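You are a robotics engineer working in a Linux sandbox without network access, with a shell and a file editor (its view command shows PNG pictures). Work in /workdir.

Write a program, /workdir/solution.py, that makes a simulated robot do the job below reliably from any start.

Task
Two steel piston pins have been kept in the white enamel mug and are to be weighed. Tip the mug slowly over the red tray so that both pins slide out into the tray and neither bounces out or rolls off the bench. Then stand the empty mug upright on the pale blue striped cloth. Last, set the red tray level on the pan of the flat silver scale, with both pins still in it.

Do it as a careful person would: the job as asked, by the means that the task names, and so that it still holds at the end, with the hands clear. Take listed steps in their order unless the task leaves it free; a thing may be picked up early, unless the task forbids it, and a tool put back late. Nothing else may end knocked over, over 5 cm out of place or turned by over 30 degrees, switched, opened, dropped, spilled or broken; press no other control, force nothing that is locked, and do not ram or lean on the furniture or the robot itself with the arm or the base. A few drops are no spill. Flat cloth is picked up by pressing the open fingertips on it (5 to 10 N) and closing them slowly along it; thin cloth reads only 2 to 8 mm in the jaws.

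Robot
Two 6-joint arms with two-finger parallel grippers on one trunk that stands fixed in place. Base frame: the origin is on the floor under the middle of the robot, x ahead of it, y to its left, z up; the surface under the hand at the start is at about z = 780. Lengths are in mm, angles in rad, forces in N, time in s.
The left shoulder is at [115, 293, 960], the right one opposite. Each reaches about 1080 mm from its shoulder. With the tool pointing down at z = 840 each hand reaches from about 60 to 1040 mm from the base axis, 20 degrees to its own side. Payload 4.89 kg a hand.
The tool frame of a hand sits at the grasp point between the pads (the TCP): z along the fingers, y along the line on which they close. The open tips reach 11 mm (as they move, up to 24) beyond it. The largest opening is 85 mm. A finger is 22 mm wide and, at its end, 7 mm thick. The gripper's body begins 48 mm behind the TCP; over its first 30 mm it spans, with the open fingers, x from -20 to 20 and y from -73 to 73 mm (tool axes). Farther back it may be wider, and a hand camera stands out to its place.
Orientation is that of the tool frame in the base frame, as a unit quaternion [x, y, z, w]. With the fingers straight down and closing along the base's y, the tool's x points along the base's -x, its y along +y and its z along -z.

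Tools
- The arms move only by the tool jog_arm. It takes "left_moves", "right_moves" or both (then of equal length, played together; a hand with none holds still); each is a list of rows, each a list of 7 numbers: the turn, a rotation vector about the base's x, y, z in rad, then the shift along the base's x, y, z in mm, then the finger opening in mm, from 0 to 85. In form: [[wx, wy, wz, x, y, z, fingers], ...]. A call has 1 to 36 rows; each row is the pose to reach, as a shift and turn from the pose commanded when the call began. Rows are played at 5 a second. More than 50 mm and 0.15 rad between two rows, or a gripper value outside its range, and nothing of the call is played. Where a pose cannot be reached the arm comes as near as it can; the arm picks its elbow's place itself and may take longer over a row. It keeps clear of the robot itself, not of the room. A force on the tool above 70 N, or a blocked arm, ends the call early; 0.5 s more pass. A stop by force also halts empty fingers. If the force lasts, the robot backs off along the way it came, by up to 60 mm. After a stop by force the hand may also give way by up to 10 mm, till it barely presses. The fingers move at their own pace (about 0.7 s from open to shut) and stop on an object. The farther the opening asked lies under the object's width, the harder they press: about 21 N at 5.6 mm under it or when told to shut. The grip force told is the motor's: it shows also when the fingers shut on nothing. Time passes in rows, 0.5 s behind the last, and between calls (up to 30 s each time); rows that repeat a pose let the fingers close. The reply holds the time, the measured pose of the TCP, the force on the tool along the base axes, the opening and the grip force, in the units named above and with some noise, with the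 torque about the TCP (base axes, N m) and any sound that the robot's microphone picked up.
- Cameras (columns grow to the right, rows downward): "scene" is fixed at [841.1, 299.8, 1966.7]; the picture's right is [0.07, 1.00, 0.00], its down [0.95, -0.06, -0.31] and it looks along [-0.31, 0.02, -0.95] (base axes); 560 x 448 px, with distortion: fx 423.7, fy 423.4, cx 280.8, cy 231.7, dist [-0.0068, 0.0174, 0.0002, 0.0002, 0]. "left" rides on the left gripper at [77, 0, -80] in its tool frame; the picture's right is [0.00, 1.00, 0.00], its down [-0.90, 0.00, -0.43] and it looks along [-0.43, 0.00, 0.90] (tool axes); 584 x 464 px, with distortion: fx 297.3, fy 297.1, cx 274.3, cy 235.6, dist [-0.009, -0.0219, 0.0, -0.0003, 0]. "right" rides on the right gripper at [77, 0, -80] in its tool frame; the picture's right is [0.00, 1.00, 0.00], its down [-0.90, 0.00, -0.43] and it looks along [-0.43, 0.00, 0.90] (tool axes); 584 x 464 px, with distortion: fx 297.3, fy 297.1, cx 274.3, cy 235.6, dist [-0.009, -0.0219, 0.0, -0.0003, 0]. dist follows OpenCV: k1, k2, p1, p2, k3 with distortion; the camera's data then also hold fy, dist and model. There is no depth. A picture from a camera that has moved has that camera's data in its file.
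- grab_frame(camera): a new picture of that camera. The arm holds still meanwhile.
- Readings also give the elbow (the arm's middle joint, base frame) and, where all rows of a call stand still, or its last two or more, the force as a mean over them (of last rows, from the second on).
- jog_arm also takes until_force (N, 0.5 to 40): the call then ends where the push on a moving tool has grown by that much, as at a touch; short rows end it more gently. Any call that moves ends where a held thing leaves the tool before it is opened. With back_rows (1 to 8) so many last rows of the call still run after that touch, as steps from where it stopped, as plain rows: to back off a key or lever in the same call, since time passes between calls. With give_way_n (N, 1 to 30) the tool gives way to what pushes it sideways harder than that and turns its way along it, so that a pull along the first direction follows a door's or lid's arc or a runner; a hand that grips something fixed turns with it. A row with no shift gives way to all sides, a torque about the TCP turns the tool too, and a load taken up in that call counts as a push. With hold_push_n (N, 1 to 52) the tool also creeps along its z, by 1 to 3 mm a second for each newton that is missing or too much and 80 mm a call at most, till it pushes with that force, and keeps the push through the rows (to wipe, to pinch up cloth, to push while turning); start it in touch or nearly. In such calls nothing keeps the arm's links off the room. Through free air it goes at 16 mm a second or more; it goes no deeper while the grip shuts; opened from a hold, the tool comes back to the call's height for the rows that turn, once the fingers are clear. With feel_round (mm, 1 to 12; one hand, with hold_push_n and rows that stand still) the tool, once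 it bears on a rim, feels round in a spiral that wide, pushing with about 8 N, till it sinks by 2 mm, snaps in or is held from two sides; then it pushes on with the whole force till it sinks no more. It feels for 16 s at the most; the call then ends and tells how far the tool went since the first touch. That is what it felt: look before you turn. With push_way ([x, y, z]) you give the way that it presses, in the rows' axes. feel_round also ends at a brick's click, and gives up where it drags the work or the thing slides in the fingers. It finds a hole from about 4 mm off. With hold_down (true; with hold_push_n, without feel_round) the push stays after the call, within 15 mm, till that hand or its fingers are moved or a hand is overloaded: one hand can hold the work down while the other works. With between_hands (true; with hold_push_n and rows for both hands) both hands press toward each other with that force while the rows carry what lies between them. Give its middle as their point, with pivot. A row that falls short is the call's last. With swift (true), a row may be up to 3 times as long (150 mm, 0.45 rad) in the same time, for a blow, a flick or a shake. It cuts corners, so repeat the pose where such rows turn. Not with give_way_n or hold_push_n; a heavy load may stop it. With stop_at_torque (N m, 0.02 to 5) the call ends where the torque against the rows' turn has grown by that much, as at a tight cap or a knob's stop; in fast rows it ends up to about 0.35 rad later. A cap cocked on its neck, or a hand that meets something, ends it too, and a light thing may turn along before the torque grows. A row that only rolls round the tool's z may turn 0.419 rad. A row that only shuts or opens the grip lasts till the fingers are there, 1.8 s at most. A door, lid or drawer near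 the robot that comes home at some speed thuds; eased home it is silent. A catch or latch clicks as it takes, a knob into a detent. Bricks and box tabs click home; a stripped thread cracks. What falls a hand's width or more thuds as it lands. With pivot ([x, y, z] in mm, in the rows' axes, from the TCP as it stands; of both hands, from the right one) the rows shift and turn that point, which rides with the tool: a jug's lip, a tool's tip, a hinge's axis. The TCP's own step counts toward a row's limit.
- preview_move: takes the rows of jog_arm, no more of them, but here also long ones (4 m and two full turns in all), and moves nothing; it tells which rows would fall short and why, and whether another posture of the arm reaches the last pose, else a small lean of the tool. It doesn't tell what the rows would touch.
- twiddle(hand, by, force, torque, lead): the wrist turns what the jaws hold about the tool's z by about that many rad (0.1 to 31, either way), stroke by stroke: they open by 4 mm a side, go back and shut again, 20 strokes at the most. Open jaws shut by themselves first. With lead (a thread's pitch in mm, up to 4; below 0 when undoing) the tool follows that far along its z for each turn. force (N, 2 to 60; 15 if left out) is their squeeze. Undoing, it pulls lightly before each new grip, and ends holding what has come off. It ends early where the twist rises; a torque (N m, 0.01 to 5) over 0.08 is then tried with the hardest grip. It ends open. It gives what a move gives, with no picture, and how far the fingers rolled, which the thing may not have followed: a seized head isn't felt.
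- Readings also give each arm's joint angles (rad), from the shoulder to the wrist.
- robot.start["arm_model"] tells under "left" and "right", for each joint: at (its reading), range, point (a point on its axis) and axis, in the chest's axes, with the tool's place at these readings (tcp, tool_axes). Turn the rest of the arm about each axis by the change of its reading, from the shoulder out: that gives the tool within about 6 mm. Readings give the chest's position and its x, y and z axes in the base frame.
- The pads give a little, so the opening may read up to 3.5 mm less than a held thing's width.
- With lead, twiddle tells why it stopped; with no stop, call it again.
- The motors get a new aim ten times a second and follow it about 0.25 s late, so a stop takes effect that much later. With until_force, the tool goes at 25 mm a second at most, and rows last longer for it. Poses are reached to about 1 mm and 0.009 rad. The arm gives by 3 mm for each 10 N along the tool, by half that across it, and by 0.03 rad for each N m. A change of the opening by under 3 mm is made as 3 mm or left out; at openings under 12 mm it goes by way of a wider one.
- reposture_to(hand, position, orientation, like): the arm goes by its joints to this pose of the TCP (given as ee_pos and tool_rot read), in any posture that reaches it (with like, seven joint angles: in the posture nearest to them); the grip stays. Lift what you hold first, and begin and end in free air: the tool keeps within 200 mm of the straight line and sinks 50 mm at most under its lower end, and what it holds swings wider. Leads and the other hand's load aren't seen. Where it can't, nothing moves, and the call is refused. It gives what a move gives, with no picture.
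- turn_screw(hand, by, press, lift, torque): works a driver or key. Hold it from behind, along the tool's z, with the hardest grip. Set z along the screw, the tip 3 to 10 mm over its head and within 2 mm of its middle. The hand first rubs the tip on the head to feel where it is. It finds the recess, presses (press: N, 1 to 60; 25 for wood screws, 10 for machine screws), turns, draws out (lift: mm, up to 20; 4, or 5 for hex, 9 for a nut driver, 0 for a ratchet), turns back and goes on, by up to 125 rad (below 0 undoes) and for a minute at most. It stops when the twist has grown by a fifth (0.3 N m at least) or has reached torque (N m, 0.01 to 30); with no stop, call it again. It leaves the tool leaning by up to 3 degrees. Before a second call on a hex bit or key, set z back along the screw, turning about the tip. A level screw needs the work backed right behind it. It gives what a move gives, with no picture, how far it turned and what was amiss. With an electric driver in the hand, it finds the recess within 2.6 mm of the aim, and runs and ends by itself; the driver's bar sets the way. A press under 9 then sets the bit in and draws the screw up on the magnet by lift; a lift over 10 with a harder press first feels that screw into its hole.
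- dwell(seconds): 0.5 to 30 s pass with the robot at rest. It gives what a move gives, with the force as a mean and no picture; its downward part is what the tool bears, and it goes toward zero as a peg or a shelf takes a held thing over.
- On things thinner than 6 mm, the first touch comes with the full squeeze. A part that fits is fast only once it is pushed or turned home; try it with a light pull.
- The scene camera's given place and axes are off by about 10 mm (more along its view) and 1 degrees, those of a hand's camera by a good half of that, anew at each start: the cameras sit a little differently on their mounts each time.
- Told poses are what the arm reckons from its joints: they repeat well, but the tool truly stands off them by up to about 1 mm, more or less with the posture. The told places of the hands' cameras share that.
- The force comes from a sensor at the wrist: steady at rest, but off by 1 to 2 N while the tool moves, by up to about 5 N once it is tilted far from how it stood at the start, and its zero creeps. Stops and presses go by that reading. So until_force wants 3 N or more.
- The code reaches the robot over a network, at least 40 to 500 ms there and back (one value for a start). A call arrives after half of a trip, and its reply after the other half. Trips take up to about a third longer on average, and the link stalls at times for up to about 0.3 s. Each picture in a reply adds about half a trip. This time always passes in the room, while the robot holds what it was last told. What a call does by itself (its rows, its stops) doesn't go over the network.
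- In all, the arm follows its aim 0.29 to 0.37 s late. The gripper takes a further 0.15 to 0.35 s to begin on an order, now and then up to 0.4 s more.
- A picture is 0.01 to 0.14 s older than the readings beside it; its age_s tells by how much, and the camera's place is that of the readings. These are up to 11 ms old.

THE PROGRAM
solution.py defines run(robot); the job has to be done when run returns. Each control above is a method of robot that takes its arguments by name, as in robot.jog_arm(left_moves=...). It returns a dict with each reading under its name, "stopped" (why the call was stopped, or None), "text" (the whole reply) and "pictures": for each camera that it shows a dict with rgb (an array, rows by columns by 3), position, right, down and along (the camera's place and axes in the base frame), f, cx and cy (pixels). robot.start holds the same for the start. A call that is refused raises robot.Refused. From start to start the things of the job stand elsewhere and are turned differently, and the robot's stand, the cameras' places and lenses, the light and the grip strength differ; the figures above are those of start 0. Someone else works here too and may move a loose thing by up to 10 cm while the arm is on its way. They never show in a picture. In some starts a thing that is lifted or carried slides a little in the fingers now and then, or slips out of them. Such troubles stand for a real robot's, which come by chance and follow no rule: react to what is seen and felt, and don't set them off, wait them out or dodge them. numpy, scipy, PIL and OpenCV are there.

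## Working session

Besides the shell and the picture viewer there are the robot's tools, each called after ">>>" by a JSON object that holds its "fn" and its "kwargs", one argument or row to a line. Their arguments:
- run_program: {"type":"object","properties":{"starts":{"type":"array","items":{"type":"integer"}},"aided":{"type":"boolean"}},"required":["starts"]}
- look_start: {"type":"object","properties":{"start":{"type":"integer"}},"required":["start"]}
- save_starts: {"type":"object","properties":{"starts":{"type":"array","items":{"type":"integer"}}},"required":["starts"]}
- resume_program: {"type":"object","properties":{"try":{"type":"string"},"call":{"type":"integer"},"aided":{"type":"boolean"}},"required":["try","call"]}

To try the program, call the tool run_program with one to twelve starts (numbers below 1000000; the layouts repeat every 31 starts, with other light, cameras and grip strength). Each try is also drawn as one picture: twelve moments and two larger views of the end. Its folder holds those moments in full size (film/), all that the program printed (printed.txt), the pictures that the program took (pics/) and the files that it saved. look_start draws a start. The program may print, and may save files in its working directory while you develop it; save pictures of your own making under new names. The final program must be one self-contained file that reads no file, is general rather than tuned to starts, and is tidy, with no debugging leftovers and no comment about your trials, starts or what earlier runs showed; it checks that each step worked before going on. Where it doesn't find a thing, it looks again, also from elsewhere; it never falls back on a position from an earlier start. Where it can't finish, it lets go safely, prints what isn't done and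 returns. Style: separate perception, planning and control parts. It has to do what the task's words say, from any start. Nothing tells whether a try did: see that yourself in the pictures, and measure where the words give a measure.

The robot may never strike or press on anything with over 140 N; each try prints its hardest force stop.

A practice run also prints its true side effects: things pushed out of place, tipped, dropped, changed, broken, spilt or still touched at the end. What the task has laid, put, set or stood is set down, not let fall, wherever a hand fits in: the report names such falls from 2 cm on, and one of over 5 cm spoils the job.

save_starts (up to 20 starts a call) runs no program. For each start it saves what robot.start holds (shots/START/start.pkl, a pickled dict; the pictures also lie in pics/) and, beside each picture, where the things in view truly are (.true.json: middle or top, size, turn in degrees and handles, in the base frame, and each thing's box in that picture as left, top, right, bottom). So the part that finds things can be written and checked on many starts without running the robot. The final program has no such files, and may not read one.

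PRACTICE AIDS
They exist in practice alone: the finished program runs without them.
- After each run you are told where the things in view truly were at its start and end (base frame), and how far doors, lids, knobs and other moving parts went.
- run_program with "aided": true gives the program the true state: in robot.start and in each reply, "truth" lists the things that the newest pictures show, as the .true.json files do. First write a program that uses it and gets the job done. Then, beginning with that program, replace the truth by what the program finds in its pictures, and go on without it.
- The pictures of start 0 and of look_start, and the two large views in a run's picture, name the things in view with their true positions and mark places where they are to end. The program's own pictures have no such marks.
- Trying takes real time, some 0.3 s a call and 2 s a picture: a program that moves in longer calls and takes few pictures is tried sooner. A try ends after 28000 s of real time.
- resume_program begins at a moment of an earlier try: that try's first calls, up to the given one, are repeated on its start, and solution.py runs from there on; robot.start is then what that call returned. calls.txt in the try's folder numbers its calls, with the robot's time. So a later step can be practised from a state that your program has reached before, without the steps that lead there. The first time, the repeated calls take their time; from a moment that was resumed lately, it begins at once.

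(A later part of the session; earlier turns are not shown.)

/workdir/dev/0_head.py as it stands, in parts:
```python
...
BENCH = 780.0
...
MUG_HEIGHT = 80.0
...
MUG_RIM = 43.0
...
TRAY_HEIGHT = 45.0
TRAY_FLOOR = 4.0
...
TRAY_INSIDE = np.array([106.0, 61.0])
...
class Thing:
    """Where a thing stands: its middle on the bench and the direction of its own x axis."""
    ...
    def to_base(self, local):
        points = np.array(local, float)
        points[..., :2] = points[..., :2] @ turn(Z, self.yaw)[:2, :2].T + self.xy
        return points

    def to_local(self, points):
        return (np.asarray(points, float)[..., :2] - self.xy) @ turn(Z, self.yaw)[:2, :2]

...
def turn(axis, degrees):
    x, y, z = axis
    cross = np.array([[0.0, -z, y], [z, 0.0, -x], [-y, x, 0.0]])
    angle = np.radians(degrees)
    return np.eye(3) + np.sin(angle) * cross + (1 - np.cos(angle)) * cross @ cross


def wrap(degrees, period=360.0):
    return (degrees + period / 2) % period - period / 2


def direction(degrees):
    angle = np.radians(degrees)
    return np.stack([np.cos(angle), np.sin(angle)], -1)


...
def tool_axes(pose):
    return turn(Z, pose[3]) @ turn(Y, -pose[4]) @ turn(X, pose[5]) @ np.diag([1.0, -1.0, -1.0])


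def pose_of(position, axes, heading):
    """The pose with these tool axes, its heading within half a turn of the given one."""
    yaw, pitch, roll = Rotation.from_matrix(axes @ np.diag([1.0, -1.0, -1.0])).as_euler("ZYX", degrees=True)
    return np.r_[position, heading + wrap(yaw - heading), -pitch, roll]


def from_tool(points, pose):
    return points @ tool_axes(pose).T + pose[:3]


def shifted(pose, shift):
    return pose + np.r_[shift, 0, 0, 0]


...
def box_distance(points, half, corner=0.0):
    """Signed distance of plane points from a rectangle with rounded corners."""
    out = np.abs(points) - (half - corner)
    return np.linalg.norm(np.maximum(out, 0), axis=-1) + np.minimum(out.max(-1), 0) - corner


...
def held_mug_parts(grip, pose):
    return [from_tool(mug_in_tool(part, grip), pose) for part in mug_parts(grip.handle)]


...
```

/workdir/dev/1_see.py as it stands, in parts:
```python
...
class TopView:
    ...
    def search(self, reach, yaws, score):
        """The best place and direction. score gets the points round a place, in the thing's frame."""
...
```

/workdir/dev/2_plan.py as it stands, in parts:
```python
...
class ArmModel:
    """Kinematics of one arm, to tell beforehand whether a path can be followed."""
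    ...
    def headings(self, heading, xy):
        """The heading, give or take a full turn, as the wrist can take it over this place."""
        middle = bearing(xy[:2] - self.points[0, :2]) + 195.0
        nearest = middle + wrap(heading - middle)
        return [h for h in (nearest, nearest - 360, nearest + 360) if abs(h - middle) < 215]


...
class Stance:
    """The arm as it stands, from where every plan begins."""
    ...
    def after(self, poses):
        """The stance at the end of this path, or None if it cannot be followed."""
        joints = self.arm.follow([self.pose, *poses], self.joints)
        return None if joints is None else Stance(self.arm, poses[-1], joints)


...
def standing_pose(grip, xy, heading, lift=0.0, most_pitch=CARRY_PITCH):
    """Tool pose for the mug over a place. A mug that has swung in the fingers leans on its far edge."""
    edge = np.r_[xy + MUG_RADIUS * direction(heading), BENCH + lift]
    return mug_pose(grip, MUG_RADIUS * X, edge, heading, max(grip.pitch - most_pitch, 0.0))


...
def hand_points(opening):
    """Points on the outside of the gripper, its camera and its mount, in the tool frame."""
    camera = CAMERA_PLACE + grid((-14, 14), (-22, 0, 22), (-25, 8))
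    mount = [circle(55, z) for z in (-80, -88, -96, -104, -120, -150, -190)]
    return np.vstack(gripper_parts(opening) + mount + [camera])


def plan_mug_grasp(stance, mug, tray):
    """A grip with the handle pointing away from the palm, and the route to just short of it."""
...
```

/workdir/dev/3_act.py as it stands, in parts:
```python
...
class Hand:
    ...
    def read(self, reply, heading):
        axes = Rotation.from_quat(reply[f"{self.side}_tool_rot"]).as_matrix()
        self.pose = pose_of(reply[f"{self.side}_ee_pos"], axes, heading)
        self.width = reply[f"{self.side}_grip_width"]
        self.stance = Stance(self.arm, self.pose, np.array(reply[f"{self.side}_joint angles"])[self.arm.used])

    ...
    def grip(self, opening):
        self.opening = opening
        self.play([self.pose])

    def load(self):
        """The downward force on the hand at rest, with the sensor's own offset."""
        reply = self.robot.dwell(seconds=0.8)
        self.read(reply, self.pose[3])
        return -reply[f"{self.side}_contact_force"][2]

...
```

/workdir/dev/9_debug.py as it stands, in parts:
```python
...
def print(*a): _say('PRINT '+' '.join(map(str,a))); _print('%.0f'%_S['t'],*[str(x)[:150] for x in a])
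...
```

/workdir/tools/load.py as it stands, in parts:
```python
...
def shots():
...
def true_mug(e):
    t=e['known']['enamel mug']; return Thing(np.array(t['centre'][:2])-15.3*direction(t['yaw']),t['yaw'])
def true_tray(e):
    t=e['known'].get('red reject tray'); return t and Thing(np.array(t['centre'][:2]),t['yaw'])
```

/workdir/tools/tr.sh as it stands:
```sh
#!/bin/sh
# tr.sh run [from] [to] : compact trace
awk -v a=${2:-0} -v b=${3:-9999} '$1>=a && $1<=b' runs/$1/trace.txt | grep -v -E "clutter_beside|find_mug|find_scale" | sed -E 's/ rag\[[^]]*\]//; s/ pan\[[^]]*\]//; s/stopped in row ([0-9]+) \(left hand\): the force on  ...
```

>>> {"fn": "run_program", "kwargs": {
  "starts": [7,8,9,10,11,12,13,14],
  "aided": true
}}

```text
start 7: the program ran to its end; ended at 199 s after 92 calls; force stops 0; side effects: none; picture: runs/013_start7/film.png
truly, at the start (base frame, mm): enamel mug middle [340.0, 275.0, 820.0], turned -90.0 degrees; red reject tray middle [394.0, 608.0, 802.0], turned -115.0 degrees; steel piston pin middle [324.0, 290.0, 817.0], turned -90.0 degrees; steel piston pin middle [356.0, 290.0, 817.0], turned -90.0 degrees; cotton rag middle [363.0, 48.0, 781.0], its own corners [[256.0, 145.0, 781.0], [264.0, -53.0, 781.0], [463.0, -45.0, 781.0], [455.0, 152.0, 781.0]], 100% lying open; bench scale pan top [818.0, 275.0, 798.0], turned -90.0 degrees; red stop knob middle [538.0, 409.0, 852.0], slid to 0.0 (shut 0.0, open 7.0); green start button middle [538.0, 475.0, 826.0], slid to -0.0 (shut 0.0, open 2.0); ink pad middle [600.0, 60.0, 788.0], turned -90.0 degrees; blue reset button middle [538.0, 219.0, 826.0], slid to -0.0 (shut 0.0, open 2.0); rubber stamp middle [630.0, 159.0, 819.0], turned -90.0 degrees; white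 lot card middle [555.0, -110.0, 781.0], turned -87.0 degrees; grade dial middle [535.0, 278.0, 834.0], turned to -45.0 degrees (shut -45.0, open 45.0); extractor switch middle [535.0, 343.0, 834.0], turned to 40.0 degrees (shut -40.0, open 40.0); dark piston middle [753.0, 72.0, 822.0], turned -90.0 degrees; dark piston middle [753.0, -30.0, 822.0], turned -15.0 degrees
truly, at the end (base frame, mm): enamel mug middle [357.0, 20.0, 821.0], turned -104.0 degrees; red reject tray middle [818.0, 275.0, 820.0], turned -90.0 degrees; steel piston pin middle [824.0, 270.0, 815.0], turned 173.0 degrees; steel piston pin middle [857.0, 245.0, 815.0], turned 163.0 degrees; cotton rag middle [363.0, 48.0, 781.0], its own corners [[256.0, 145.0, 781.0], [264.0, -53.0, 781.0], [463.0, -45.0, 781.0], [455.0, 152.0, 781.0]], 100% lying open; bench scale pan top [818.0, 275.0, 798.0], turned -90.0 degrees; bench scale middle [800.0, 275.0, 789.0], turned -90.0 degrees; bench scale tare button middle [714.0, 220.0, 799.0], slid to -0.0 (shut 0.0, open 2.0); computer mouse middle [685.0, 450.0, 802.0], turned -78.0 degrees; small cleaning brush middle [640.0, 250.0, 797.0], turned -90.0 degrees; blue mouse mat middle [725.0, 494.0, 781.0], turned -77.0 degrees; orange bottle lid middle [956.0, 574.0, 915.0], turned 90.0 degrees; silver piston middle [783.0, 560.0, 821.0], turned -30.0 degrees; dark piston middle [856.0, 72.0, 822.0], turned 135.0 degrees; dark piston middle [753.0, 72.0, 822.0], turned -90.0 degrees; rubber stamp middle [630.0, 159.0, 819.0], turned -90.0 degrees
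truly, parts that move: red stop knob slides from 0 (shut) to 7 (open) mm: 0 at the start, 0 to 0 on the way, 0 at the end; green start button slides from 0 (shut) to 2 (open) mm: -0 at the start, -0 to -0 on the way, -0 at the end; blue reset button slides from 0 (shut) to 2 (open) mm: -0 at the start, -0 to -0 on the way, -0 at the end; grade dial turns from -45 (shut) to 45 (open) degrees: -45 at the start, -45 to -45 on the way, -45 at the end; extractor switch turns from -40 (shut) to 40 (open) degrees: 40 at the start, 40 to 40 on the way, 40 at the end; gauge needle turns from 0 (shut) to 342 (open) degrees: -0 at the start, -0 to -0 on the way, -0 at the end; bench scale tare button slides from 0 (shut) to 2 (open) mm: -0 at the start, -0 to -0 on the way, -0 at the end
198 Done.

start 8: the program ran to its end; ended at 177 s after 81 calls; force stops 0; side effects: none; picture: runs/013_start8/film.png
truly, at the start (base frame, mm): enamel mug middle [390.0, 375.0, 820.0], turned -90.0 degrees; red reject tray middle [384.0, 594.0, 802.0], turned 52.0 degrees; steel piston pin middle [374.0, 390.0, 817.0], turned -90.0 degrees; steel piston pin middle [406.0, 390.0, 817.0], turned -90.0 degrees; cotton rag middle [413.0, 148.0, 781.0], its own corners [[306.0, 245.0, 781.0], [314.0, 47.0, 781.0], [513.0, 55.0, 781.0], [505.0, 252.0, 781.0]], 100% lying open; bench scale pan top [868.0, 375.0, 798.0], turned -90.0 degrees; red stop knob middle [588.0, 509.0, 852.0], slid to 0.0 (shut 0.0, open 7.0); green start button middle [588.0, 575.0, 826.0], slid to -0.0 (shut 0.0, open 2.0); extractor switch middle [585.0, 442.0, 834.0], turned to 40.0 degrees (shut -40.0, open 40.0); grade dial middle [585.0, 378.0, 834.0], turned to -45.0 degrees (shut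 -45.0, open 45.0); white lot card middle [605.0, -10.0, 781.0], turned -87.0 degrees; computer mouse middle [735.0, 550.0, 802.0], turned -78.0 degrees; ink pad middle [650.0, 160.0, 788.0], turned -90.0 degrees; blue reset button middle [588.0, 319.0, 826.0], slid to -0.0 (shut 0.0, open 2.0); dark piston middle [707.0, 813.0, 822.0], turned 28.0 degrees
truly, at the end (base frame, mm): enamel mug middle [412.0, 128.0, 821.0], turned -90.0 degrees; red reject tray middle [868.0, 377.0, 820.0], turned 89.0 degrees; steel piston pin middle [858.0, 410.0, 835.0], turned -49.0 degrees; steel piston pin middle [821.0, 336.0, 815.0], turned 3.0 degrees; cotton rag middle [413.0, 147.0, 781.0], its own corners [[306.0, 244.0, 781.0], [314.0, 47.0, 781.0], [513.0, 54.0, 781.0], [505.0, 251.0, 781.0]], 100% lying open; bench scale pan top [868.0, 375.0, 798.0], turned -90.0 degrees; bench scale middle [850.0, 375.0, 789.0], turned -90.0 degrees; bench scale tare button middle [764.0, 320.0, 799.0], slid to -0.0 (shut 0.0, open 2.0); computer mouse middle [735.0, 550.0, 802.0], turned -78.0 degrees; small cleaning brush middle [690.0, 350.0, 797.0], turned -90.0 degrees; orange bottle lid middle [1006.0, 674.0, 915.0], turned 90.0 degrees; blue mouse mat middle [775.0, 593.0, 781.0], turned -78.0 degrees; silver piston middle [833.0, 660.0, 821.0], turned -30.0 degrees; dark piston middle [906.0, 172.0, 822.0], turned 135.0 degrees; dark piston middle [803.0, 172.0, 822.0], turned -90.0 degrees; tea bottle middle [1006.0, 684.0, 848.0], turned 90.0 degrees
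truly, parts that move: red stop knob slides from 0 (shut) to 7 (open) mm: 0 at the start, 0 to 0 on the way, 0 at the end; green start button slides from 0 (shut) to 2 (open) mm: -0 at the start, -0 to -0 on the way, -0 at the end; extractor switch turns from -40 (shut) to 40 (open) degrees: 40 at the start, 40 to 40 on the way, 40 at the end; grade dial turns from -45 (shut) to 45 (open) degrees: -45 at the start, -45 to -45 on the way, -45 at the end; blue reset button slides from 0 (shut) to 2 (open) mm: -0 at the start, -0 to -0 on the way, -0 at the end; bench scale tare button slides from 0 (shut) to 2 (open) mm: -0 at the start, -0 to -0 on the way, -0 at the end
177 Only 1 of the two pins can be seen in the tray.
177 Done.

start 9: the program ran to its end; ended at 223 s after 94 calls; force stops 0; side effects: none; picture: runs/013_start9/film.png
truly, at the start (base frame, mm): enamel mug middle [390.0, 325.0, 820.0], turned -90.0 degrees; red reject tray middle [444.0, 632.0, 802.0], turned -136.0 degrees; steel piston pin middle [374.0, 340.0, 817.0], turned -90.0 degrees; steel piston pin middle [406.0, 340.0, 817.0], turned -90.0 degrees; cotton rag middle [413.0, 98.0, 781.0], its own corners [[306.0, 195.0, 781.0], [314.0, -3.0, 781.0], [513.0, 5.0, 781.0], [505.0, 202.0, 781.0]], 100% lying open; bench scale pan top [868.0, 325.0, 798.0], turned -90.0 degrees; red stop knob middle [588.0, 459.0, 852.0], slid to 0.0 (shut 0.0, open 7.0); white lot card middle [605.0, -60.0, 781.0], turned -87.0 degrees; ink pad middle [650.0, 110.0, 788.0], turned -90.0 degrees; green start button middle [588.0, 525.0, 826.0], slid to -0.0 (shut 0.0, open 2.0); extractor switch middle [585.0, 392.0, 834.0], turned to 40.0 degrees (shut -40.0, open 40.0)
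truly, at the end (base frame, mm): enamel mug middle [416.0, 81.0, 821.0], turned -90.0 degrees; red reject tray middle [868.0, 325.0, 820.0], turned -91.0 degrees; steel piston pin middle [869.0, 324.0, 815.0], turned 163.0 degrees; steel piston pin middle [904.0, 297.0, 815.0], turned 157.0 degrees; cotton rag middle [413.0, 98.0, 781.0], its own corners [[306.0, 194.0, 781.0], [314.0, -3.0, 781.0], [513.0, 4.0, 781.0], [505.0, 202.0, 781.0]], 100% lying open; bench scale pan top [868.0, 325.0, 798.0], turned -90.0 degrees; bench scale middle [850.0, 325.0, 789.0], turned -90.0 degrees; bench scale tare button middle [764.0, 270.0, 799.0], slid to -0.0 (shut 0.0, open 2.0); computer mouse middle [735.0, 500.0, 802.0], turned -78.0 degrees; small cleaning brush middle [690.0, 300.0, 797.0], turned -90.0 degrees; blue mouse mat middle [775.0, 543.0, 781.0], turned -78.0 degrees; orange bottle lid middle [1006.0, 624.0, 915.0], turned 90.0 degrees; silver piston middle [833.0, 610.0, 821.0], turned -30.0 degrees; dark piston middle [906.0, 122.0, 822.0], turned 135.0 degrees; dark piston middle [803.0, 122.0, 822.0], turned -90.0 degrees; rubber stamp middle [680.0, 209.0, 819.0], turned -90.0 degrees
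truly, parts that move: red stop knob slides from 0 (shut) to 7 (open) mm: 0 at the start, 0 to 0 on the way, 0 at the end; green start button slides from 0 (shut) to 2 (open) mm: -0 at the start, -0 to -0 on the way, -0 at the end; extractor switch turns from -40 (shut) to 40 (open) degrees: 40 at the start, 40 to 40 on the way, 40 at the end; grade dial turns from -45 (shut) to 45 (open) degrees: -45 at the start, -45 to -45 on the way, -45 at the end; blue reset button slides from 0 (shut) to 2 (open) mm: -0 at the start, -0 to -0 on the way, -0 at the end; bench scale tare button slides from 0 (shut) to 2 (open) mm: -0 at the start, -0 to -0 on the way, -0 at the end
223 Done.

start 10: the program ran to its end; ended at 179 s after 82 calls; force stops 0; side effects: none; picture: runs/013_start10/film.png
truly, at the start (base frame, mm): enamel mug middle [340.0, 375.0, 820.0], turned -90.0 degrees; red reject tray middle [311.0, 822.0, 802.0], turned -25.0 degrees; steel piston pin middle [324.0, 390.0, 817.0], turned -90.0 degrees; steel piston pin middle [356.0, 390.0, 817.0], turned -90.0 degrees; cotton rag middle [363.0, 148.0, 781.0], its own corners [[256.0, 245.0, 781.0], [264.0, 47.0, 781.0], [463.0, 55.0, 781.0], [455.0, 252.0, 781.0]], 100% lying open; bench scale pan top [818.0, 375.0, 798.0], turned -90.0 degrees; red stop knob middle [538.0, 509.0, 852.0], slid to 0.0 (shut 0.0, open 7.0); extractor switch middle [535.0, 443.0, 834.0], turned to 40.0 degrees (shut -40.0, open 40.0); green start button middle [538.0, 575.0, 826.0], slid to -0.0 (shut 0.0, open 2.0); grade dial middle [535.0, 378.0, 834.0], turned to -45.0 degrees (shut -45.0, open 45.0); blue reset button middle [538.0, 319.0, 826.0], slid to -0.0 (shut 0.0, open 2.0); white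 lot card middle [555.0, -10.0, 781.0], turned -87.0 degrees; ink pad middle [600.0, 160.0, 788.0], turned -90.0 degrees; small cleaning brush middle [640.0, 350.0, 797.0], turned -90.0 degrees; computer mouse middle [685.0, 550.0, 802.0], turned -78.0 degrees; rubber stamp middle [630.0, 259.0, 819.0], turned -90.0 degrees
truly, at the end (base frame, mm): enamel mug middle [364.0, 132.0, 821.0], turned -91.0 degrees; red reject tray middle [816.0, 378.0, 820.0], turned -89.0 degrees; steel piston pin middle [839.0, 344.0, 815.0], turned -179.0 degrees; steel piston pin middle [865.0, 349.0, 815.0], turned -179.0 degrees; cotton rag middle [363.0, 148.0, 781.0], its own corners [[256.0, 245.0, 781.0], [264.0, 47.0, 781.0], [463.0, 55.0, 781.0], [455.0, 252.0, 781.0]], 100% lying open; bench scale pan top [818.0, 375.0, 798.0], turned -90.0 degrees; bench scale middle [800.0, 375.0, 789.0], turned -90.0 degrees; bench scale tare button middle [714.0, 320.0, 799.0], slid to -0.0 (shut 0.0, open 2.0); computer mouse middle [685.0, 550.0, 802.0], turned -78.0 degrees; small cleaning brush middle [640.0, 350.0, 797.0], turned -90.0 degrees; blue mouse mat middle [725.0, 594.0, 781.0], turned -77.0 degrees; orange bottle lid middle [956.0, 674.0, 915.0], turned 90.0 degrees; silver piston middle [783.0, 660.0, 821.0], turned -30.0 degrees; dark piston middle [856.0, 172.0, 822.0], turned 135.0 degrees; dark piston middle [753.0, 172.0, 822.0], turned -90.0 degrees; red stop knob middle [538.0, 509.0, 852.0], slid to 0.0 (shut 0.0, open 7.0)
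truly, parts that move: red stop knob slides from 0 (shut) to 7 (open) mm: 0 at the start, 0 to 0 on the way, 0 at the end; extractor switch turns from -40 (shut) to 40 (open) degrees: 40 at the start, 40 to 40 on the way, 40 at the end; green start button slides from 0 (shut) to 2 (open) mm: -0 at the start, -0 to -0 on the way, -0 at the end; grade dial turns from -45 (shut) to 45 (open) degrees: -45 at the start, -45 to -45 on the way, -45 at the end; blue reset button slides from 0 (shut) to 2 (open) mm: -0 at the start, -0 to -0 on the way, -0 at the end; bench scale tare button slides from 0 (shut) to 2 (open) mm: -0 at the start, -0 to -0 on the way, -0 at the end
179 Done.

start 11: the program ran to its end; ended at 211 s after 98 calls; force stops 0; side effects: none; picture: runs/013_start11/film.png
truly, at the start (base frame, mm): enamel mug middle [390.0, 375.0, 820.0], turned -90.0 degrees; red reject tray middle [430.0, 698.0, 802.0], turned 77.0 degrees; steel piston pin middle [374.0, 390.0, 817.0], turned -90.0 degrees; steel piston pin middle [406.0, 390.0, 817.0], turned -90.0 degrees; cotton rag middle [413.0, 148.0, 781.0], its own corners [[306.0, 245.0, 781.0], [314.0, 47.0, 781.0], [513.0, 55.0, 781.0], [505.0, 252.0, 781.0]], 100% lying open; bench scale pan top [868.0, 375.0, 798.0], turned -90.0 degrees; white lot card middle [605.0, -10.0, 781.0], turned -87.0 degrees; red stop knob middle [588.0, 509.0, 852.0], slid to 0.0 (shut 0.0, open 7.0); ink pad middle [650.0, 160.0, 788.0], turned -90.0 degrees; extractor switch middle [585.0, 442.0, 834.0], turned to 40.0 degrees (shut -40.0, open 40.0); grade dial middle [585.0, 378.0, 834.0], turned to -45.0 degrees (shut -45.0, open 45.0); blue reset button middle [588.0, 319.0, 826.0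], slid to -0.0 (shut 0.0, open 2.0); green start button middle [588.0, 575.0, 826.0], slid to -0.0 (shut 0.0, open 2.0); rubber stamp middle [680.0, 259.0, 819.0], turned -90.0 degrees; dark piston middle [803.0, 70.0, 822.0], turned -15.0 degrees
truly, at the end (base frame, mm): enamel mug middle [417.0, 125.0, 821.0], turned -91.0 degrees; red reject tray middle [868.0, 374.0, 820.0], turned 90.0 degrees; steel piston pin middle [887.0, 371.0, 815.0], turned 0.0 degrees; steel piston pin middle [916.0, 356.0, 815.0], turned 0.0 degrees; cotton rag middle [413.0, 148.0, 781.0], its own corners [[306.0, 244.0, 781.0], [314.0, 47.0, 781.0], [513.0, 54.0, 781.0], [505.0, 252.0, 781.0]], 100% lying open; bench scale pan top [868.0, 375.0, 798.0], turned -90.0 degrees; bench scale middle [850.0, 375.0, 789.0], turned -90.0 degrees; dark piston middle [906.0, 172.0, 822.0], turned 135.0 degrees; bench scale tare button middle [764.0, 320.0, 799.0], slid to -0.0 (shut 0.0, open 2.0); dark piston middle [803.0, 172.0, 822.0], turned -90.0 degrees; small cleaning brush middle [690.0, 350.0, 797.0], turned -90.0 degrees; rubber stamp middle [680.0, 259.0, 819.0], turned -90.0 degrees; dark piston middle [906.0, 70.0, 822.0], turned -150.0 degrees; dark piston middle [803.0, 70.0, 822.0], turned -15.0 degrees; green feed tray middle [855.0, 70.0, 800.0], turned -89.0 degrees; blue reset button middle [588.0, 319.0, 826.0], slid to -0.0 (shut 0.0, open 2.0)
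truly, parts that move: red stop knob slides from 0 (shut) to 7 (open) mm: 0 at the start, 0 to 0 on the way, 0 at the end; extractor switch turns from -40 (shut) to 40 (open) degrees: 40 at the start, 40 to 40 on the way, 40 at the end; grade dial turns from -45 (shut) to 45 (open) degrees: -45 at the start, -45 to -45 on the way, -45 at the end; blue reset button slides from 0 (shut) to 2 (open) mm: -0 at the start, -0 to -0 on the way, -0 at the end; green start button slides from 0 (shut) to 2 (open) mm: -0 at the start, -0 to -0 on the way, -0 at the end; bench scale tare button slides from 0 (shut) to 2 (open) mm: -0 at the start, -0 to -0 on the way, -0 at the end
210 Done.

start 12: the program ran to its end; ended at 201 s after 95 calls; force stops 0; side effects: none; picture: runs/013_start12/film.png
truly, at the start (base frame, mm): enamel mug middle [340.0, 275.0, 820.0], turned -90.0 degrees; red reject tray middle [356.0, 488.0, 802.0], turned -148.0 degrees; steel piston pin middle [324.0, 290.0, 817.0], turned -90.0 degrees; steel piston pin middle [356.0, 290.0, 817.0], turned -90.0 degrees; cotton rag middle [363.0, 48.0, 781.0], its own corners [[256.0, 145.0, 781.0], [264.0, -53.0, 781.0], [463.0, -45.0, 781.0], [455.0, 152.0, 781.0]], 100% lying open; bench scale pan top [818.0, 275.0, 798.0], turned -90.0 degrees; red stop knob middle [538.0, 409.0, 852.0], slid to 0.0 (shut 0.0, open 7.0); green start button middle [538.0, 475.0, 826.0], slid to -0.0 (shut 0.0, open 2.0); extractor switch middle [535.0, 343.0, 834.0], turned to 40.0 degrees (shut -40.0, open 40.0); blue reset button middle [538.0, 219.0, 826.0], slid to -0.0 (shut 0.0, open 2.0); ink pad middle [600.0, 60.0, 788.0], turned -90.0 degrees; grade dial middle [535.0, 278.0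, 834.0], turned to -45.0 degrees (shut -45.0, open 45.0); rubber stamp middle [630.0, 159.0, 819.0], turned -90.0 degrees; white lot card middle [555.0, -110.0, 781.0], turned -87.0 degrees; dark piston middle [753.0, 72.0, 822.0], turned -90.0 degrees; dark piston middle [753.0, -30.0, 822.0], turned -15.0 degrees
truly, at the end (base frame, mm): enamel mug middle [364.0, 32.0, 821.0], turned -90.0 degrees; red reject tray middle [817.0, 277.0, 820.0], turned -91.0 degrees; steel piston pin middle [854.0, 245.0, 815.0], turned 159.0 degrees; steel piston pin middle [842.0, 287.0, 815.0], turned 146.0 degrees; cotton rag middle [363.0, 48.0, 781.0], its own corners [[256.0, 145.0, 781.0], [264.0, -53.0, 781.0], [463.0, -45.0, 781.0], [455.0, 152.0, 781.0]], 100% lying open; bench scale pan top [818.0, 275.0, 798.0], turned -90.0 degrees; bench scale middle [800.0, 275.0, 789.0], turned -90.0 degrees; bench scale tare button middle [714.0, 220.0, 799.0], slid to -0.0 (shut 0.0, open 2.0); computer mouse middle [685.0, 450.0, 802.0], turned -78.0 degrees; small cleaning brush middle [640.0, 250.0, 797.0], turned -90.0 degrees; blue mouse mat middle [725.0, 494.0, 781.0], turned -77.0 degrees; orange bottle lid middle [956.0, 574.0, 915.0], turned 90.0 degrees; silver piston middle [783.0, 560.0, 821.0], turned -30.0 degrees; dark piston middle [856.0, 72.0, 822.0], turned 135.0 degrees; dark piston middle [753.0, 72.0, 822.0], turned -90.0 degrees; red stop knob middle [538.0, 409.0, 852.0], slid to 0.0 (shut 0.0, open 7.0)
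truly, parts that move: red stop knob slides from 0 (shut) to 7 (open) mm: 0 at the start, 0 to 0 on the way, 0 at the end; green start button slides from 0 (shut) to 2 (open) mm: -0 at the start, -0 to -0 on the way, -0 at the end; extractor switch turns from -40 (shut) to 40 (open) degrees: 40 at the start, 40 to 40 on the way, 40 at the end; blue reset button slides from 0 (shut) to 2 (open) mm: -0 at the start, -0 to -0 on the way, -0 at the end; grade dial turns from -45 (shut) to 45 (open) degrees: -45 at the start, -45 to -45 on the way, -45 at the end; gauge needle turns from 0 (shut) to 342 (open) degrees: -0 at the start, -0 to -0 on the way, -0 at the end; bench scale tare button slides from 0 (shut) to 2 (open) mm: -0 at the start, -0 to -0 on the way, -0 at the end
200 Done.

start 13: the program ran to its end; ended at 200 s after 93 calls; force stops 0; side effects: none; picture: runs/013_start13/film.png
truly, at the start (base frame, mm): enamel mug middle [340.0, 325.0, 820.0], turned -90.0 degrees; red reject tray middle [342.0, 539.0, 802.0], turned 77.0 degrees; steel piston pin middle [324.0, 340.0, 817.0], turned -90.0 degrees; steel piston pin middle [356.0, 340.0, 817.0], turned -90.0 degrees; cotton rag middle [363.0, 98.0, 781.0], its own corners [[256.0, 195.0, 781.0], [264.0, -3.0, 781.0], [463.0, 5.0, 781.0], [455.0, 202.0, 781.0]], 100% lying open; bench scale pan top [818.0, 325.0, 798.0], turned -90.0 degrees; ink pad middle [600.0, 110.0, 788.0], turned -90.0 degrees; red stop knob middle [538.0, 459.0, 852.0], slid to 0.0 (shut 0.0, open 7.0); white lot card middle [555.0, -60.0, 781.0], turned -87.0 degrees; blue reset button middle [538.0, 269.0, 826.0], slid to -0.0 (shut 0.0, open 2.0); extractor switch middle [535.0, 393.0,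 834.0], turned to 40.0 degrees (shut -40.0, open 40.0); rubber stamp middle [630.0, 209.0, 819.0], turned -90.0 degrees; green start button middle [538.0, 525.0, 826.0], slid to -0.0 (shut 0.0, open 2.0); grade dial middle [535.0, 328.0, 834.0], turned to -45.0 degrees (shut -45.0, open 45.0); gauge needle middle [696.0, -210.0, 903.0], turned to -0.0 degrees (shut 0.0, open 342.0); dark piston middle [753.0, 20.0, 822.0], turned -15.0 degrees
truly, at the end (base frame, mm): enamel mug middle [365.0, 81.0, 821.0], turned -90.0 degrees; red reject tray middle [819.0, 326.0, 820.0], turned 89.0 degrees; steel piston pin middle [824.0, 340.0, 815.0], turned 31.0 degrees; steel piston pin middle [779.0, 317.0, 815.0], turned 15.0 degrees; cotton rag middle [363.0, 98.0, 781.0], its own corners [[256.0, 195.0, 781.0], [264.0, -3.0, 781.0], [463.0, 5.0, 781.0], [455.0, 202.0, 781.0]], 100% lying open; bench scale pan top [818.0, 325.0, 798.0], turned -90.0 degrees; bench scale middle [800.0, 325.0, 789.0], turned -90.0 degrees; bench scale tare button middle [714.0, 270.0, 799.0], slid to -0.0 (shut 0.0, open 2.0); computer mouse middle [685.0, 500.0, 802.0], turned -78.0 degrees; small cleaning brush middle [640.0, 300.0, 797.0], turned -90.0 degrees; orange bottle lid middle [956.0, 624.0, 915.0], turned 90.0 degrees; blue mouse mat middle [725.0, 544.0, 781.0], turned -77.0 degrees; silver piston middle [783.0, 610.0, 821.0], turned -30.0 degrees; dark piston middle [856.0, 122.0, 822.0], turned 135.0 degrees; dark piston middle [753.0, 122.0, 822.0], turned -90.0 degrees; rubber stamp middle [630.0, 209.0, 819.0], turned -90.0 degrees
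truly, parts that move: red stop knob slides from 0 (shut) to 7 (open) mm: 0 at the start, 0 to 0 on the way, 0 at the end; blue reset button slides from 0 (shut) to 2 (open) mm: -0 at the start, -0 to -0 on the way, -0 at the end; extractor switch turns from -40 (shut) to 40 (open) degrees: 40 at the start, 40 to 40 on the way, 40 at the end; green start button slides from 0 (shut) to 2 (open) mm: -0 at the start, -0 to -0 on the way, -0 at the end; grade dial turns from -45 (shut) to 45 (open) degrees: -45 at the start, -45 to -45 on the way, -45 at the end; gauge needle turns from 0 (shut) to 342 (open) degrees: -0 at the start, -0 to -0 on the way, -0 at the end; bench scale tare button slides from 0 (shut) to 2 (open) mm: -0 at the start, -0 to -0 on the way, -0 at the end
200 Done.

start 14: the program ran to its end; ended at 229 s after 84 calls; force stops 0; side effects: none; picture: runs/013_start14/film.png
truly, at the start (base frame, mm): enamel mug middle [390.0, 275.0, 820.0], turned -90.0 degrees; red reject tray middle [421.0, 767.0, 802.0], turned 129.0 degrees; steel piston pin middle [374.0, 290.0, 817.0], turned -90.0 degrees; steel piston pin middle [406.0, 290.0, 817.0], turned -90.0 degrees; cotton rag middle [413.0, 48.0, 781.0], its own corners [[306.0, 145.0, 781.0], [314.0, -53.0, 781.0], [513.0, -45.0, 781.0], [505.0, 152.0, 781.0]], 100% lying open; bench scale pan top [868.0, 275.0, 798.0], turned -90.0 degrees; red stop knob middle [588.0, 409.0, 852.0], slid to 0.0 (shut 0.0, open 7.0); green start button middle [588.0, 475.0, 826.0], slid to -0.0 (shut 0.0, open 2.0); extractor switch middle [585.0, 342.0, 834.0], turned to 40.0 degrees (shut -40.0, open 40.0)
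truly, at the end (base frame, mm): enamel mug middle [417.0, 32.0, 821.0], turned -105.0 degrees; red reject tray middle [869.0, 276.0, 820.0], turned 91.0 degrees; steel piston pin middle [884.0, 246.0, 815.0], turned -179.0 degrees; steel piston pin middle [915.0, 243.0, 815.0], turned -179.0 degrees; cotton rag middle [413.0, 48.0, 781.0], its own corners [[306.0, 144.0, 781.0], [314.0, -53.0, 781.0], [513.0, -46.0, 781.0], [505.0, 151.0, 781.0]], 100% lying open; bench scale pan top [868.0, 275.0, 798.0], turned -90.0 degrees; bench scale middle [850.0, 275.0, 789.0], turned -90.0 degrees; dark piston middle [906.0, 72.0, 822.0], turned 135.0 degrees; bench scale tare button middle [764.0, 220.0, 799.0], slid to -0.0 (shut 0.0, open 2.0); dark piston middle [803.0, 72.0, 822.0], turned -90.0 degrees; small cleaning brush middle [690.0, 250.0, 797.0], turned -90.0 degrees; rubber stamp middle [680.0, 159.0, 819.0], turned -90.0 degrees; dark piston middle [906.0, -30.0, 822.0], turned -150.0 degrees; dark piston middle [803.0, -30.0, 822.0], turned -15.0 degrees; green feed tray middle [855.0, -30.0, 800.0], turned -89.0 degrees; blue reset button middle [588.0, 219.0, 826.0], slid to -0.0 (shut 0.0, open 2.0)
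truly, parts that move: red stop knob slides from 0 (shut) to 7 (open) mm: 0 at the start, 0 to 0 on the way, 0 at the end; green start button slides from 0 (shut) to 2 (open) mm: -0 at the start, -0 to -0 on the way, -0 at the end; extractor switch turns from -40 (shut) to 40 (open) degrees: 40 at the start, 40 to 40 on the way, 40 at the end; grade dial turns from -45 (shut) to 45 (open) degrees: -45 at the start, -45 to -45 on the way, -45 at the end; blue reset button slides from 0 (shut) to 2 (open) mm: -0 at the start, -0 to -0 on the way, -0 at the end; bench scale tare button slides from 0 (shut) to 2 (open) mm: -0 at the start, -0 to -0 on the way, -0 at the end
228 Done.
```

```bash
cd /workdir; cat > tools/brief.py <<'EOF'
import sys,re,pickle,glob,numpy as np
exec(open('dev/0_head.py').read())
for d in sorted(sum([glob.glob('runs/'+a) for a in sys.argv[1:]],[]),key=lambda d:(d[:8],int(d.split('start')[1]))):
    T=open(d+'/trace.txt').read(); L=pickle.load(open(d+'/log.pkl','rb'))
    gs=[];last=None
    for t,m in re.findall(r'([\d.]+) +sight_held_mug -> (None|G\([^)]*\))',T):
        v=None if m=='None' else np.array([int(x) for x in re.findall(r'-?\d+',m)])
        if last is None or v is None or np.abs(v-last).max()>2: gs.append('%.0f:%s'%(float(t),m)); last=v
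    s=d[5:]+' '+' '.join(gs)+' '+' '.join(re.findall(r'Pour\([^)]*\)',T))
    for e in L:
        k={t['name']:t for t in e['truth']}; tr=k.get('red reject tray')
        if tr and (e['tag'].endswith('pour/watch') or 'carry_to_pan' in e['tag']):
            th=Thing(np.array(tr['centre'][:2]),tr['yaw'])
            s+='\n    %s z%d t%d '%(e['tag'][-10:],tr['centre'][2]-e['pose'][2],tr['tilt'])+' '.join('%s/%d/t%d'%(th.to_local(p['centre']).round().astype(int).tolist(),wrap(p['yaw']+90-th.yaw,180),p['tilt']) for p in e['truth'] if 'piston pin' in p['name'])
    F=[float(x) for x in re.findall(r'pour/load F\[[^,]*,[^,]*, ([^\]]*)\]',T)]
    s+='  dF %s'%np.diff(F)[::2].round(1)+' pins seen '+str([x.count('(') for x in re.findall(r'find_pins -> (\[.*\])',T)])+' rolls %d'%T.count('roll_pins_aside/load')+' '+' '.join(re.findall(r'TG\([^)]*\)',T)[-1:])
    s+=''.join('\n    !'+l.strip()[:120] for l in T.split('\n') if ('PRINT' in l and 'Done' not in l) or 'SOUND' in l or re.search(r'(find_mug|find_cloth|sight_scale|sight_mug|plan_\w+) -> None',l) and float(l[:6])>12)
    print(s)
EOF
python3 tools/brief.py '011*' '013*'; tools/tr.sh 013_start8 50 100 | cut -c1-260
```

```text
011_start4 44:G(-4,51,p68,h0) Pour(h260 [30. -0.])
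    pour/watch z-162 t0 [35, -17]/0/t90 [30, 13]/4/t90
    rry_to_pan z-14 t4 [35, 22]/-14/t90 [28, 48]/0/t90  dF [3.3] pins seen [0, 1, 2, 2] rolls 0 TG(a-23 s1 sw180 p0)
011_start5 43:G(-4,51,p68,h0) 88:G(-7,53,p68,h0) 97:G(-7,55,p64,h0) 103:G(-7,58,p64,h0) Pour(h389 [-30.   4.])
    pour/watch z-163 t0 [30, -40]/3/t90 [10, -4]/33/t90
    rry_to_pan z-13 t4 [29, -48]/0/t91 [15, -14]/21/t89  dF [4.3] pins seen [0, 1, 2, 2, 2, 2] rolls 2 TG(a11 s1 sw180 p0)
011_start6 45:G(-5,51,p68,h0) Pour(h295 [30.  4.])
    pour/watch z-163 t0 [36, -17]/5/t90 [33, 17]/11/t90
    rry_to_pan z-13 t4 [39, -48]/0/t90 [40, -21]/1/t90  dF [3.3] pins seen [0, 1, 2, 2] rolls 0 TG(a-25 s-1 sw0 p0)
    !89.5    find_cloth -> None
011_start15 125:G(-5,51,p61,h0) 179:G(-6,55,p62,h0) Pour(h338 [30. -0.])
    pour/watch z-163 t0 [32, -32]/-4/t90 [47, 21]/0/t90
    rry_to_pan z-15 t4 [32, -48]/0/t89 [46, -22]/-3/t89  dF [3.8] pins seen [0, 0, 0, 0, 2, 2, 2, 2] rolls 0 TG(a-27 s-1 sw180 p0)
    !46.9 PRINT Setback: the fingers met something on their way round the mug.
    !72.9 PRINT Setback: the fingers met something on their way round the mug.
    !98.8 PRINT Setback: the fingers met something on their way round the mug.
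    !223.4 PRINT Setback: stopped in row 5 (left hand): the held thing left the tool; the commanded pose is now the measured 
013_start7 47:G(-4,48,p68,h0) Pour(h253 [30.  4.])
    pour/watch z-163 t0 [11, -45]/6/t90 [27, 36]/-23/t90
    rry_to_pan z-13 t4 [5, 11]/-3/t90 [29, 38]/-15/t89  dF [3.6] pins seen [0, 1, 2, 2, 2] rolls 1 TG(a-14 s1 sw180 p0)
    !95.9    find_cloth -> None
013_start8 43:G(-4,53,p56,h0) 66:G(-7,52,p56,h0) 82:G(-6,52,p53,h0) 110:G(-4,53,p56,h0) Pour(h91 [-23. -19.])
    pour/watch z-163 t0 [33, 9]/-49/t180 [-40, 30]/5/t90
    rry_to_pan z-14 t4 [33, 11]/-49/t176 [-42, 45]/3/t90  dF [4.] pins seen [0, 0, 1, 1] rolls 0 TG(a-16 s-1 sw180 p0)
    !176.7 PRINT Only 1 of the two pins can be seen in the tray.
013_start9 51:G(-4,50,p68,h0) 75:G(-13,55,p61,h0) 107:G(-13,59,p64,h0) 112:G(-13,64,p67,h0) Pour(h224 [30. -0.])
    pour/watch z-163 t0 [1, -42]/-5/t90 [26, 32]/-31/t90
    rry_to_pan z-13 t4 [5, 9]/-15/t89 [26, 33]/-20/t88  dF [3.3] pins seen [0, 0, 2, 2, 2] rolls 1 TG(a-13 s1 sw180 p0)
013_start10 45:G(-4,51,p68,h0) 69:G(-7,51,p68,h0) Pour(h336 [30. -0.])
    pour/watch z-163 t0 [32, -14]/-3/t90 [30, 22]/2/t90
    rry_to_pan z-13 t4 [34, 21]/-5/t89 [30, 47]/-1/t89  dF [2.7] pins seen [0, 2, 2, 2] rolls 0 TG(a-23 s1 sw180 p0)
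013_start11 55:G(-4,50,p68,h0) 62:G(-2,65,p89,h0) 86:G(-4,65,p86,h0) Pour(h257 [30. -0.])
    pour/watch z-163 t0 [-19, 28]/18/t90 [-17, -32]/-1/t90
    rry_to_pan z-17 t4 [-3, -22]/0/t90 [-17, -48]/-2/t90  dF [3.9] pins seen [0, 0, 2, 2, 2] rolls 1 TG(a-6 s1 sw0 p0)
013_start12 42:G(-5,52,p56,h0) 62:G(-8,54,p55,h0) Pour(h359 [-25.  16.])
    pour/watch z-162 t0 [30, 37]/-21/t90 [-41, -19]/-36/t90
    rry_to_pan z-14 t4 [32, 37]/-20/t92 [-9, 24]/-35/t93  dF [3.5] pins seen [0, 0, 2, 2, 2] rolls 1 TG(a-8 s1 sw180 p0)
013_start13 43:G(-5,52,p55,h0) Pour(h92 [-29.  -8.])
    pour/watch z-162 t0 [28, -18]/39/t90 [-5, 29]/16/t90
    rry_to_pan z-24 t4 [7, 8]/10/t91 [-9, 39]/16/t90  dF [4.5] pins seen [0, 0, 2, 2, 2] rolls 1 TG(a1 s-1 sw180 p0)
013_start14 54:G(-5,50,p68,h0) Pour(h310 [30. -0.])
    pour/watch z-163 t0 [-31, 11]/0/t90 [-34, -15]/0/t90
    rry_to_pan z-14 t4 [-30, -20]/-2/t90 [-34, -46]/-1/t90  dF [3.] pins seen [0, 1, 2, 2] rolls 0 TG(a-25 s1 sw0 p0)
    !117.2    find_cloth -> None

 66.1 #27 pic9 hover_over_tray/watch [384,610,965,91,0,0] w80.0 mug[383,611,940,91,56] tray[384,594,802,52,0] pin[397,611,935,78,56] pin[371,612,934,120,56] | held=G(-7,52,p56,h0) | tray_guess=(384,596,y50) | sight_tray=(384,595,y51)
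 68.0 #28 dwell pour/load F[0.0,0.2,-4.6] T[-0.01,0.02,-0.01] w80.0
 71.1 #30 pic10 tip/watch [386,535,904,91,-32,0] w80.0 mug[386,523,883,79,87] tray[384,594,802,52,0] pin[400,521,878,20,88] pin[374,520,876,173,88] | held=G(-7,52,p55,h0)
 73.3 #32 pic11 tip/watch [385,541,907,91,-40,0] w80.0 mug[385,526,887,-87,96] tray[384,594,802,52,0] pin[399,523,883,-38,96] pin[373,523,882,-161,96] | held=G(-6,52,p55,h0)
 77.2 #34 pic12 tip/watch [385,550,903,91,-49,0] w80.0 mug[385,532,887,-88,105] tray[384,594,802,52,0] pin[399,528,883,-65,105] pin[373,528,882,-137,105] | held=G(-6,52,p54,h0)
 81.6 #36 pic13 tip/watch [385,560,898,92,-60,1] w80.0 mug[385,539,885,-89,116] tray[384,594,802,52,0] pin[397,626,817,-87,180] pin[336,581,797,-33,90] | held=G(-6,52,p53,h0)
 92.8 #40 dwell pour/load F[-0.2,-0.2,-0.6] T[0.03,-0.03,0.0] w80.0
 92.8 #41 pic14 pour/watch [384,611,965,91,0,0] w80.0 mug[383,612,941,91,56] tray[384,594,802,52,0] pin[397,626,817,-87,180] pin[336,581,797,-33,90] | held=G(-7,52,p55,h0) | find_pins=[] | plan_standing=[R3[408,391,947,270,55,0] 80]
```

```bash
cd /workdir && cat > tools/feas3.py <<'EOF'
import pickle,re,sys,time
exec(open('tools/load.py').read())
np.set_printoptions(precision=0,suppress=True,linewidth=200)
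st=pickle.load(open('shots/0/start.pkl','rb'))
arm=ArmModel(st,'left'); print(np.degrees(arm.limits))
S=Stance(arm,np.r_[st['left_ee_pos'],180,0,0],np.array(st['left_joint angles'])[arm.used])
def ppose(grip,tray,h,spin,lip,tilt,least=29):
    R=turn(Z,h)@turn(Y,tilt)@turn(Z,spin); l=turn(Z,-spin)@np.array([MUG_RIM,0,MUG_HEIGHT])
    pose=pose_of(tray.to_base(np.r_[lip,BENCH])+R@(grip.tcp-l),R@tool_axes([0,0,0,0,grip.pitch,0]),h)
    mug=np.vstack(held_mug_parts(grip,pose)); inside=box_distance(tray.to_local(mug),TRAY_INSIDE)<-6
    a=(BENCH+np.where(inside,TRAY_FLOOR,TRAY_HEIGHT)+5-mug[:,2]).max(); b=(BENCH+TRAY_HEIGHT+5-from_tool(hand_points(80),pose)[:,2]).max()
    z=max(a,b,least); return shifted(pose,Z*z),z,a,b
for e in shots():
    if e['cam']!='scene' or 'red reject tray' not in e['known']: continue
    tray=true_tray(e); mug=true_mug(e); grip,r=plan_mug_grasp(S,mug,tray); H=S.after(r+[standing_pose(grip,mug.xy,r[-1][3],85)])
    o='%s %s y%d p%d h%d:'%(e['run'],tray.xy,tray.yaw,grip.pitch,grip.handle)
    for lips,spins in (([(0,0)],[0]),(list(product((0,12,24),(0,10,-10,20,-20))),[0]),(list(product((0,12,24),(0,10,-10,20,-20))),[0,15,-15,30,-30,45,-45])):
        C=[]
        for end,skew,spin in product((0,180),(0,8,-8,16,-16,24,-24,32,-32,40,-40),spins):
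            for h in arm.headings(tray.yaw+end+skew,tray.xy):
                c=[]
                for f,s in lips:
                    lip=(f-30)*direction(end+skew)+s*direction(end+skew+90)
                    z=max(ppose(grip,tray,h,spin,lip,t)[1] for t in (106,114)); c.append((z+f/4+abs(s)/4+abs(skew)/4+abs(spin)/8,z,h,skew,spin,lip))
                C.append(min(c,key=lambda x:x[0]))
        for cost,z,h,skew,spin,lip in sorted(C,key=lambda x:x[0]):
            P=[ppose(grip,tray,h,spin,lip,t)[0] for t in (95,110,124)]
            hov=np.r_[tray.xy+15*direction(h),965,P[0][3],0,0]
            if H.after([np.r_[hov[:3],270,0,0],hov,*P]): o+='  | z%d h%d sk%d sp%d %s'%(z,h,skew,spin,lip); break
        else: o+='  | none'
    print(o)
EOF
time python3 tools/feas3.py
```

```text
[[-170.  170.]
 [ -95.  112.]
 [   2.  164.]
 [ -66.  273.]
 [-170.  170.]
 [-175.  175.]]
s0 [432. 769.] y-3 p68 h0:  | z31 h357 sk0 sp0 [-30.   0.]  | z31 h357 sk0 sp0 [-30.   0.]  | z31 h357 sk0 sp0 [-30.   0.]
s1 [460. 682.] y-98 p68 h0:  | z31 h262 sk0 sp0 [-30.   0.]  | z31 h262 sk0 sp0 [-30.   0.]  | z31 h262 sk0 sp0 [-30.   0.]
s2 [379. 697.] y71 p68 h0:  | z31 h251 sk0 sp0 [30. -0.]  | z31 h251 sk0 sp0 [30. -0.]  | z31 h251 sk0 sp0 [30. -0.]
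s3 [302. 811.] y-172 p68 h0:  | z31 h188 sk0 sp0 [-30.   0.]  | z31 h188 sk0 sp0 [-30.   0.]  | z31 h188 sk0 sp0 [-30.   0.]
s4 [456. 712.] y-100 p68 h0:  | z31 h260 sk0 sp0 [-30.   0.]  | z31 h260 sk0 sp0 [-30.   0.]  | z31 h260 sk0 sp0 [-30.   0.]
s5 [374. 653.] y37 p62 h0:  | z31 h389 sk-8 sp0 [-30.   4.]  | z31 h389 sk-8 sp0 [-30.   4.]  | z30 h397 sk0 sp-15 [-30.   0.]
s6 [308. 557.] y-73 p68 h0:  | z31 h107 sk0 sp0 [30. -0.]  | z31 h107 sk0 sp0 [30. -0.]  | z31 h107 sk0 sp0 [30. -0.]
s7 [394. 608.] y-115 p68 h0:  | z31 h245 sk0 sp0 [-30.   0.]  | z31 h245 sk0 sp0 [-30.   0.]  | z31 h245 sk0 sp0 [-30.   0.]
s8 [384. 594.] y52 p56 h0:  | z33 h84 sk32 sp0 [-25. -16.]  | z33 h84 sk32 sp0 [-25. -16.]  | z39 h52 sk0 sp15 [-30.   0.]
s9 [444. 632.] y-136 p68 h0:  | z31 h224 sk0 sp0 [-30.   0.]  | z31 h224 sk0 sp0 [-30.   0.]  | z31 h224 sk0 sp0 [-30.   0.]
s10 [311. 822.] y-25 p68 h0:  | z31 h335 sk0 sp0 [-30.   0.]  | z31 h335 sk0 sp0 [-30.   0.]  | z31 h335 sk0 sp0 [-30.   0.]
s11 [430. 698.] y77 p68 h0:  | z31 h77 sk0 sp0 [-30.   0.]  | z31 h77 sk0 sp0 [-30.   0.]  | z31 h77 sk0 sp0 [-30.   0.]
s12 [356. 488.] y-148 p56 h0:  | z33 h360 sk-32 sp0 [ 25. -16.]  | z33 h360 sk-32 sp0 [ 25. -16.]  | z39 h392 sk0 sp-15 [30. -0.]
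s13 [342. 539.] y77 p56 h0:  | z33 h85 sk8 sp0 [-30.  -4.]  | z33 h85 sk8 sp0 [-30.  -4.]  | z33 h85 sk8 sp0 [-30.  -4.]
s14 [421. 767.] y129 p68 h0:  | z31 h129 sk0 sp0 [-30.   0.]  | z31 h129 sk0 sp0 [-30.   0.]  | z31 h129 sk0 sp0 [-30.   0.]
s15 [329. 513.] y-22 p56 h0:  | z33 h338 sk0 sp0 [-30.   0.]  | z33 h338 sk0 sp0 [-30.   0.]  | z33 h338 sk0 sp0 [-30.   0.]
s16 [399. 792.] y-136 p68 h0:  | z31 h224 sk0 sp0 [-30.   0.]  | z31 h224 sk0 sp0 [-30.   0.]  | z31 h224 sk0 sp0 [-30.   0.]
s17 [318. 537.] y-132 p56 h0:  | z33 h376 sk-32 sp0 [ 25. -16.]  | z33 h376 sk-32 sp0 [ 25. -16.]  | z39 h408 sk0 sp-15 [30. -0.]
s18 [358. 782.] y-127 p68 h0:  | z31 h233 sk0 sp0 [-30.   0.]  | z31 h233 sk0 sp0 [-30.   0.]  | z31 h233 sk0 sp0 [-30.   0.]
s19 [352. 819.] y4 p68 h0:  | z31 h364 sk0 sp0 [-30.   0.]  | z31 h364 sk0 sp0 [-30.   0.]  | z31 h364 sk0 sp0 [-30.   0.]
real	5m5.534s
user	5m5.002s
sys	0m0.200s
```

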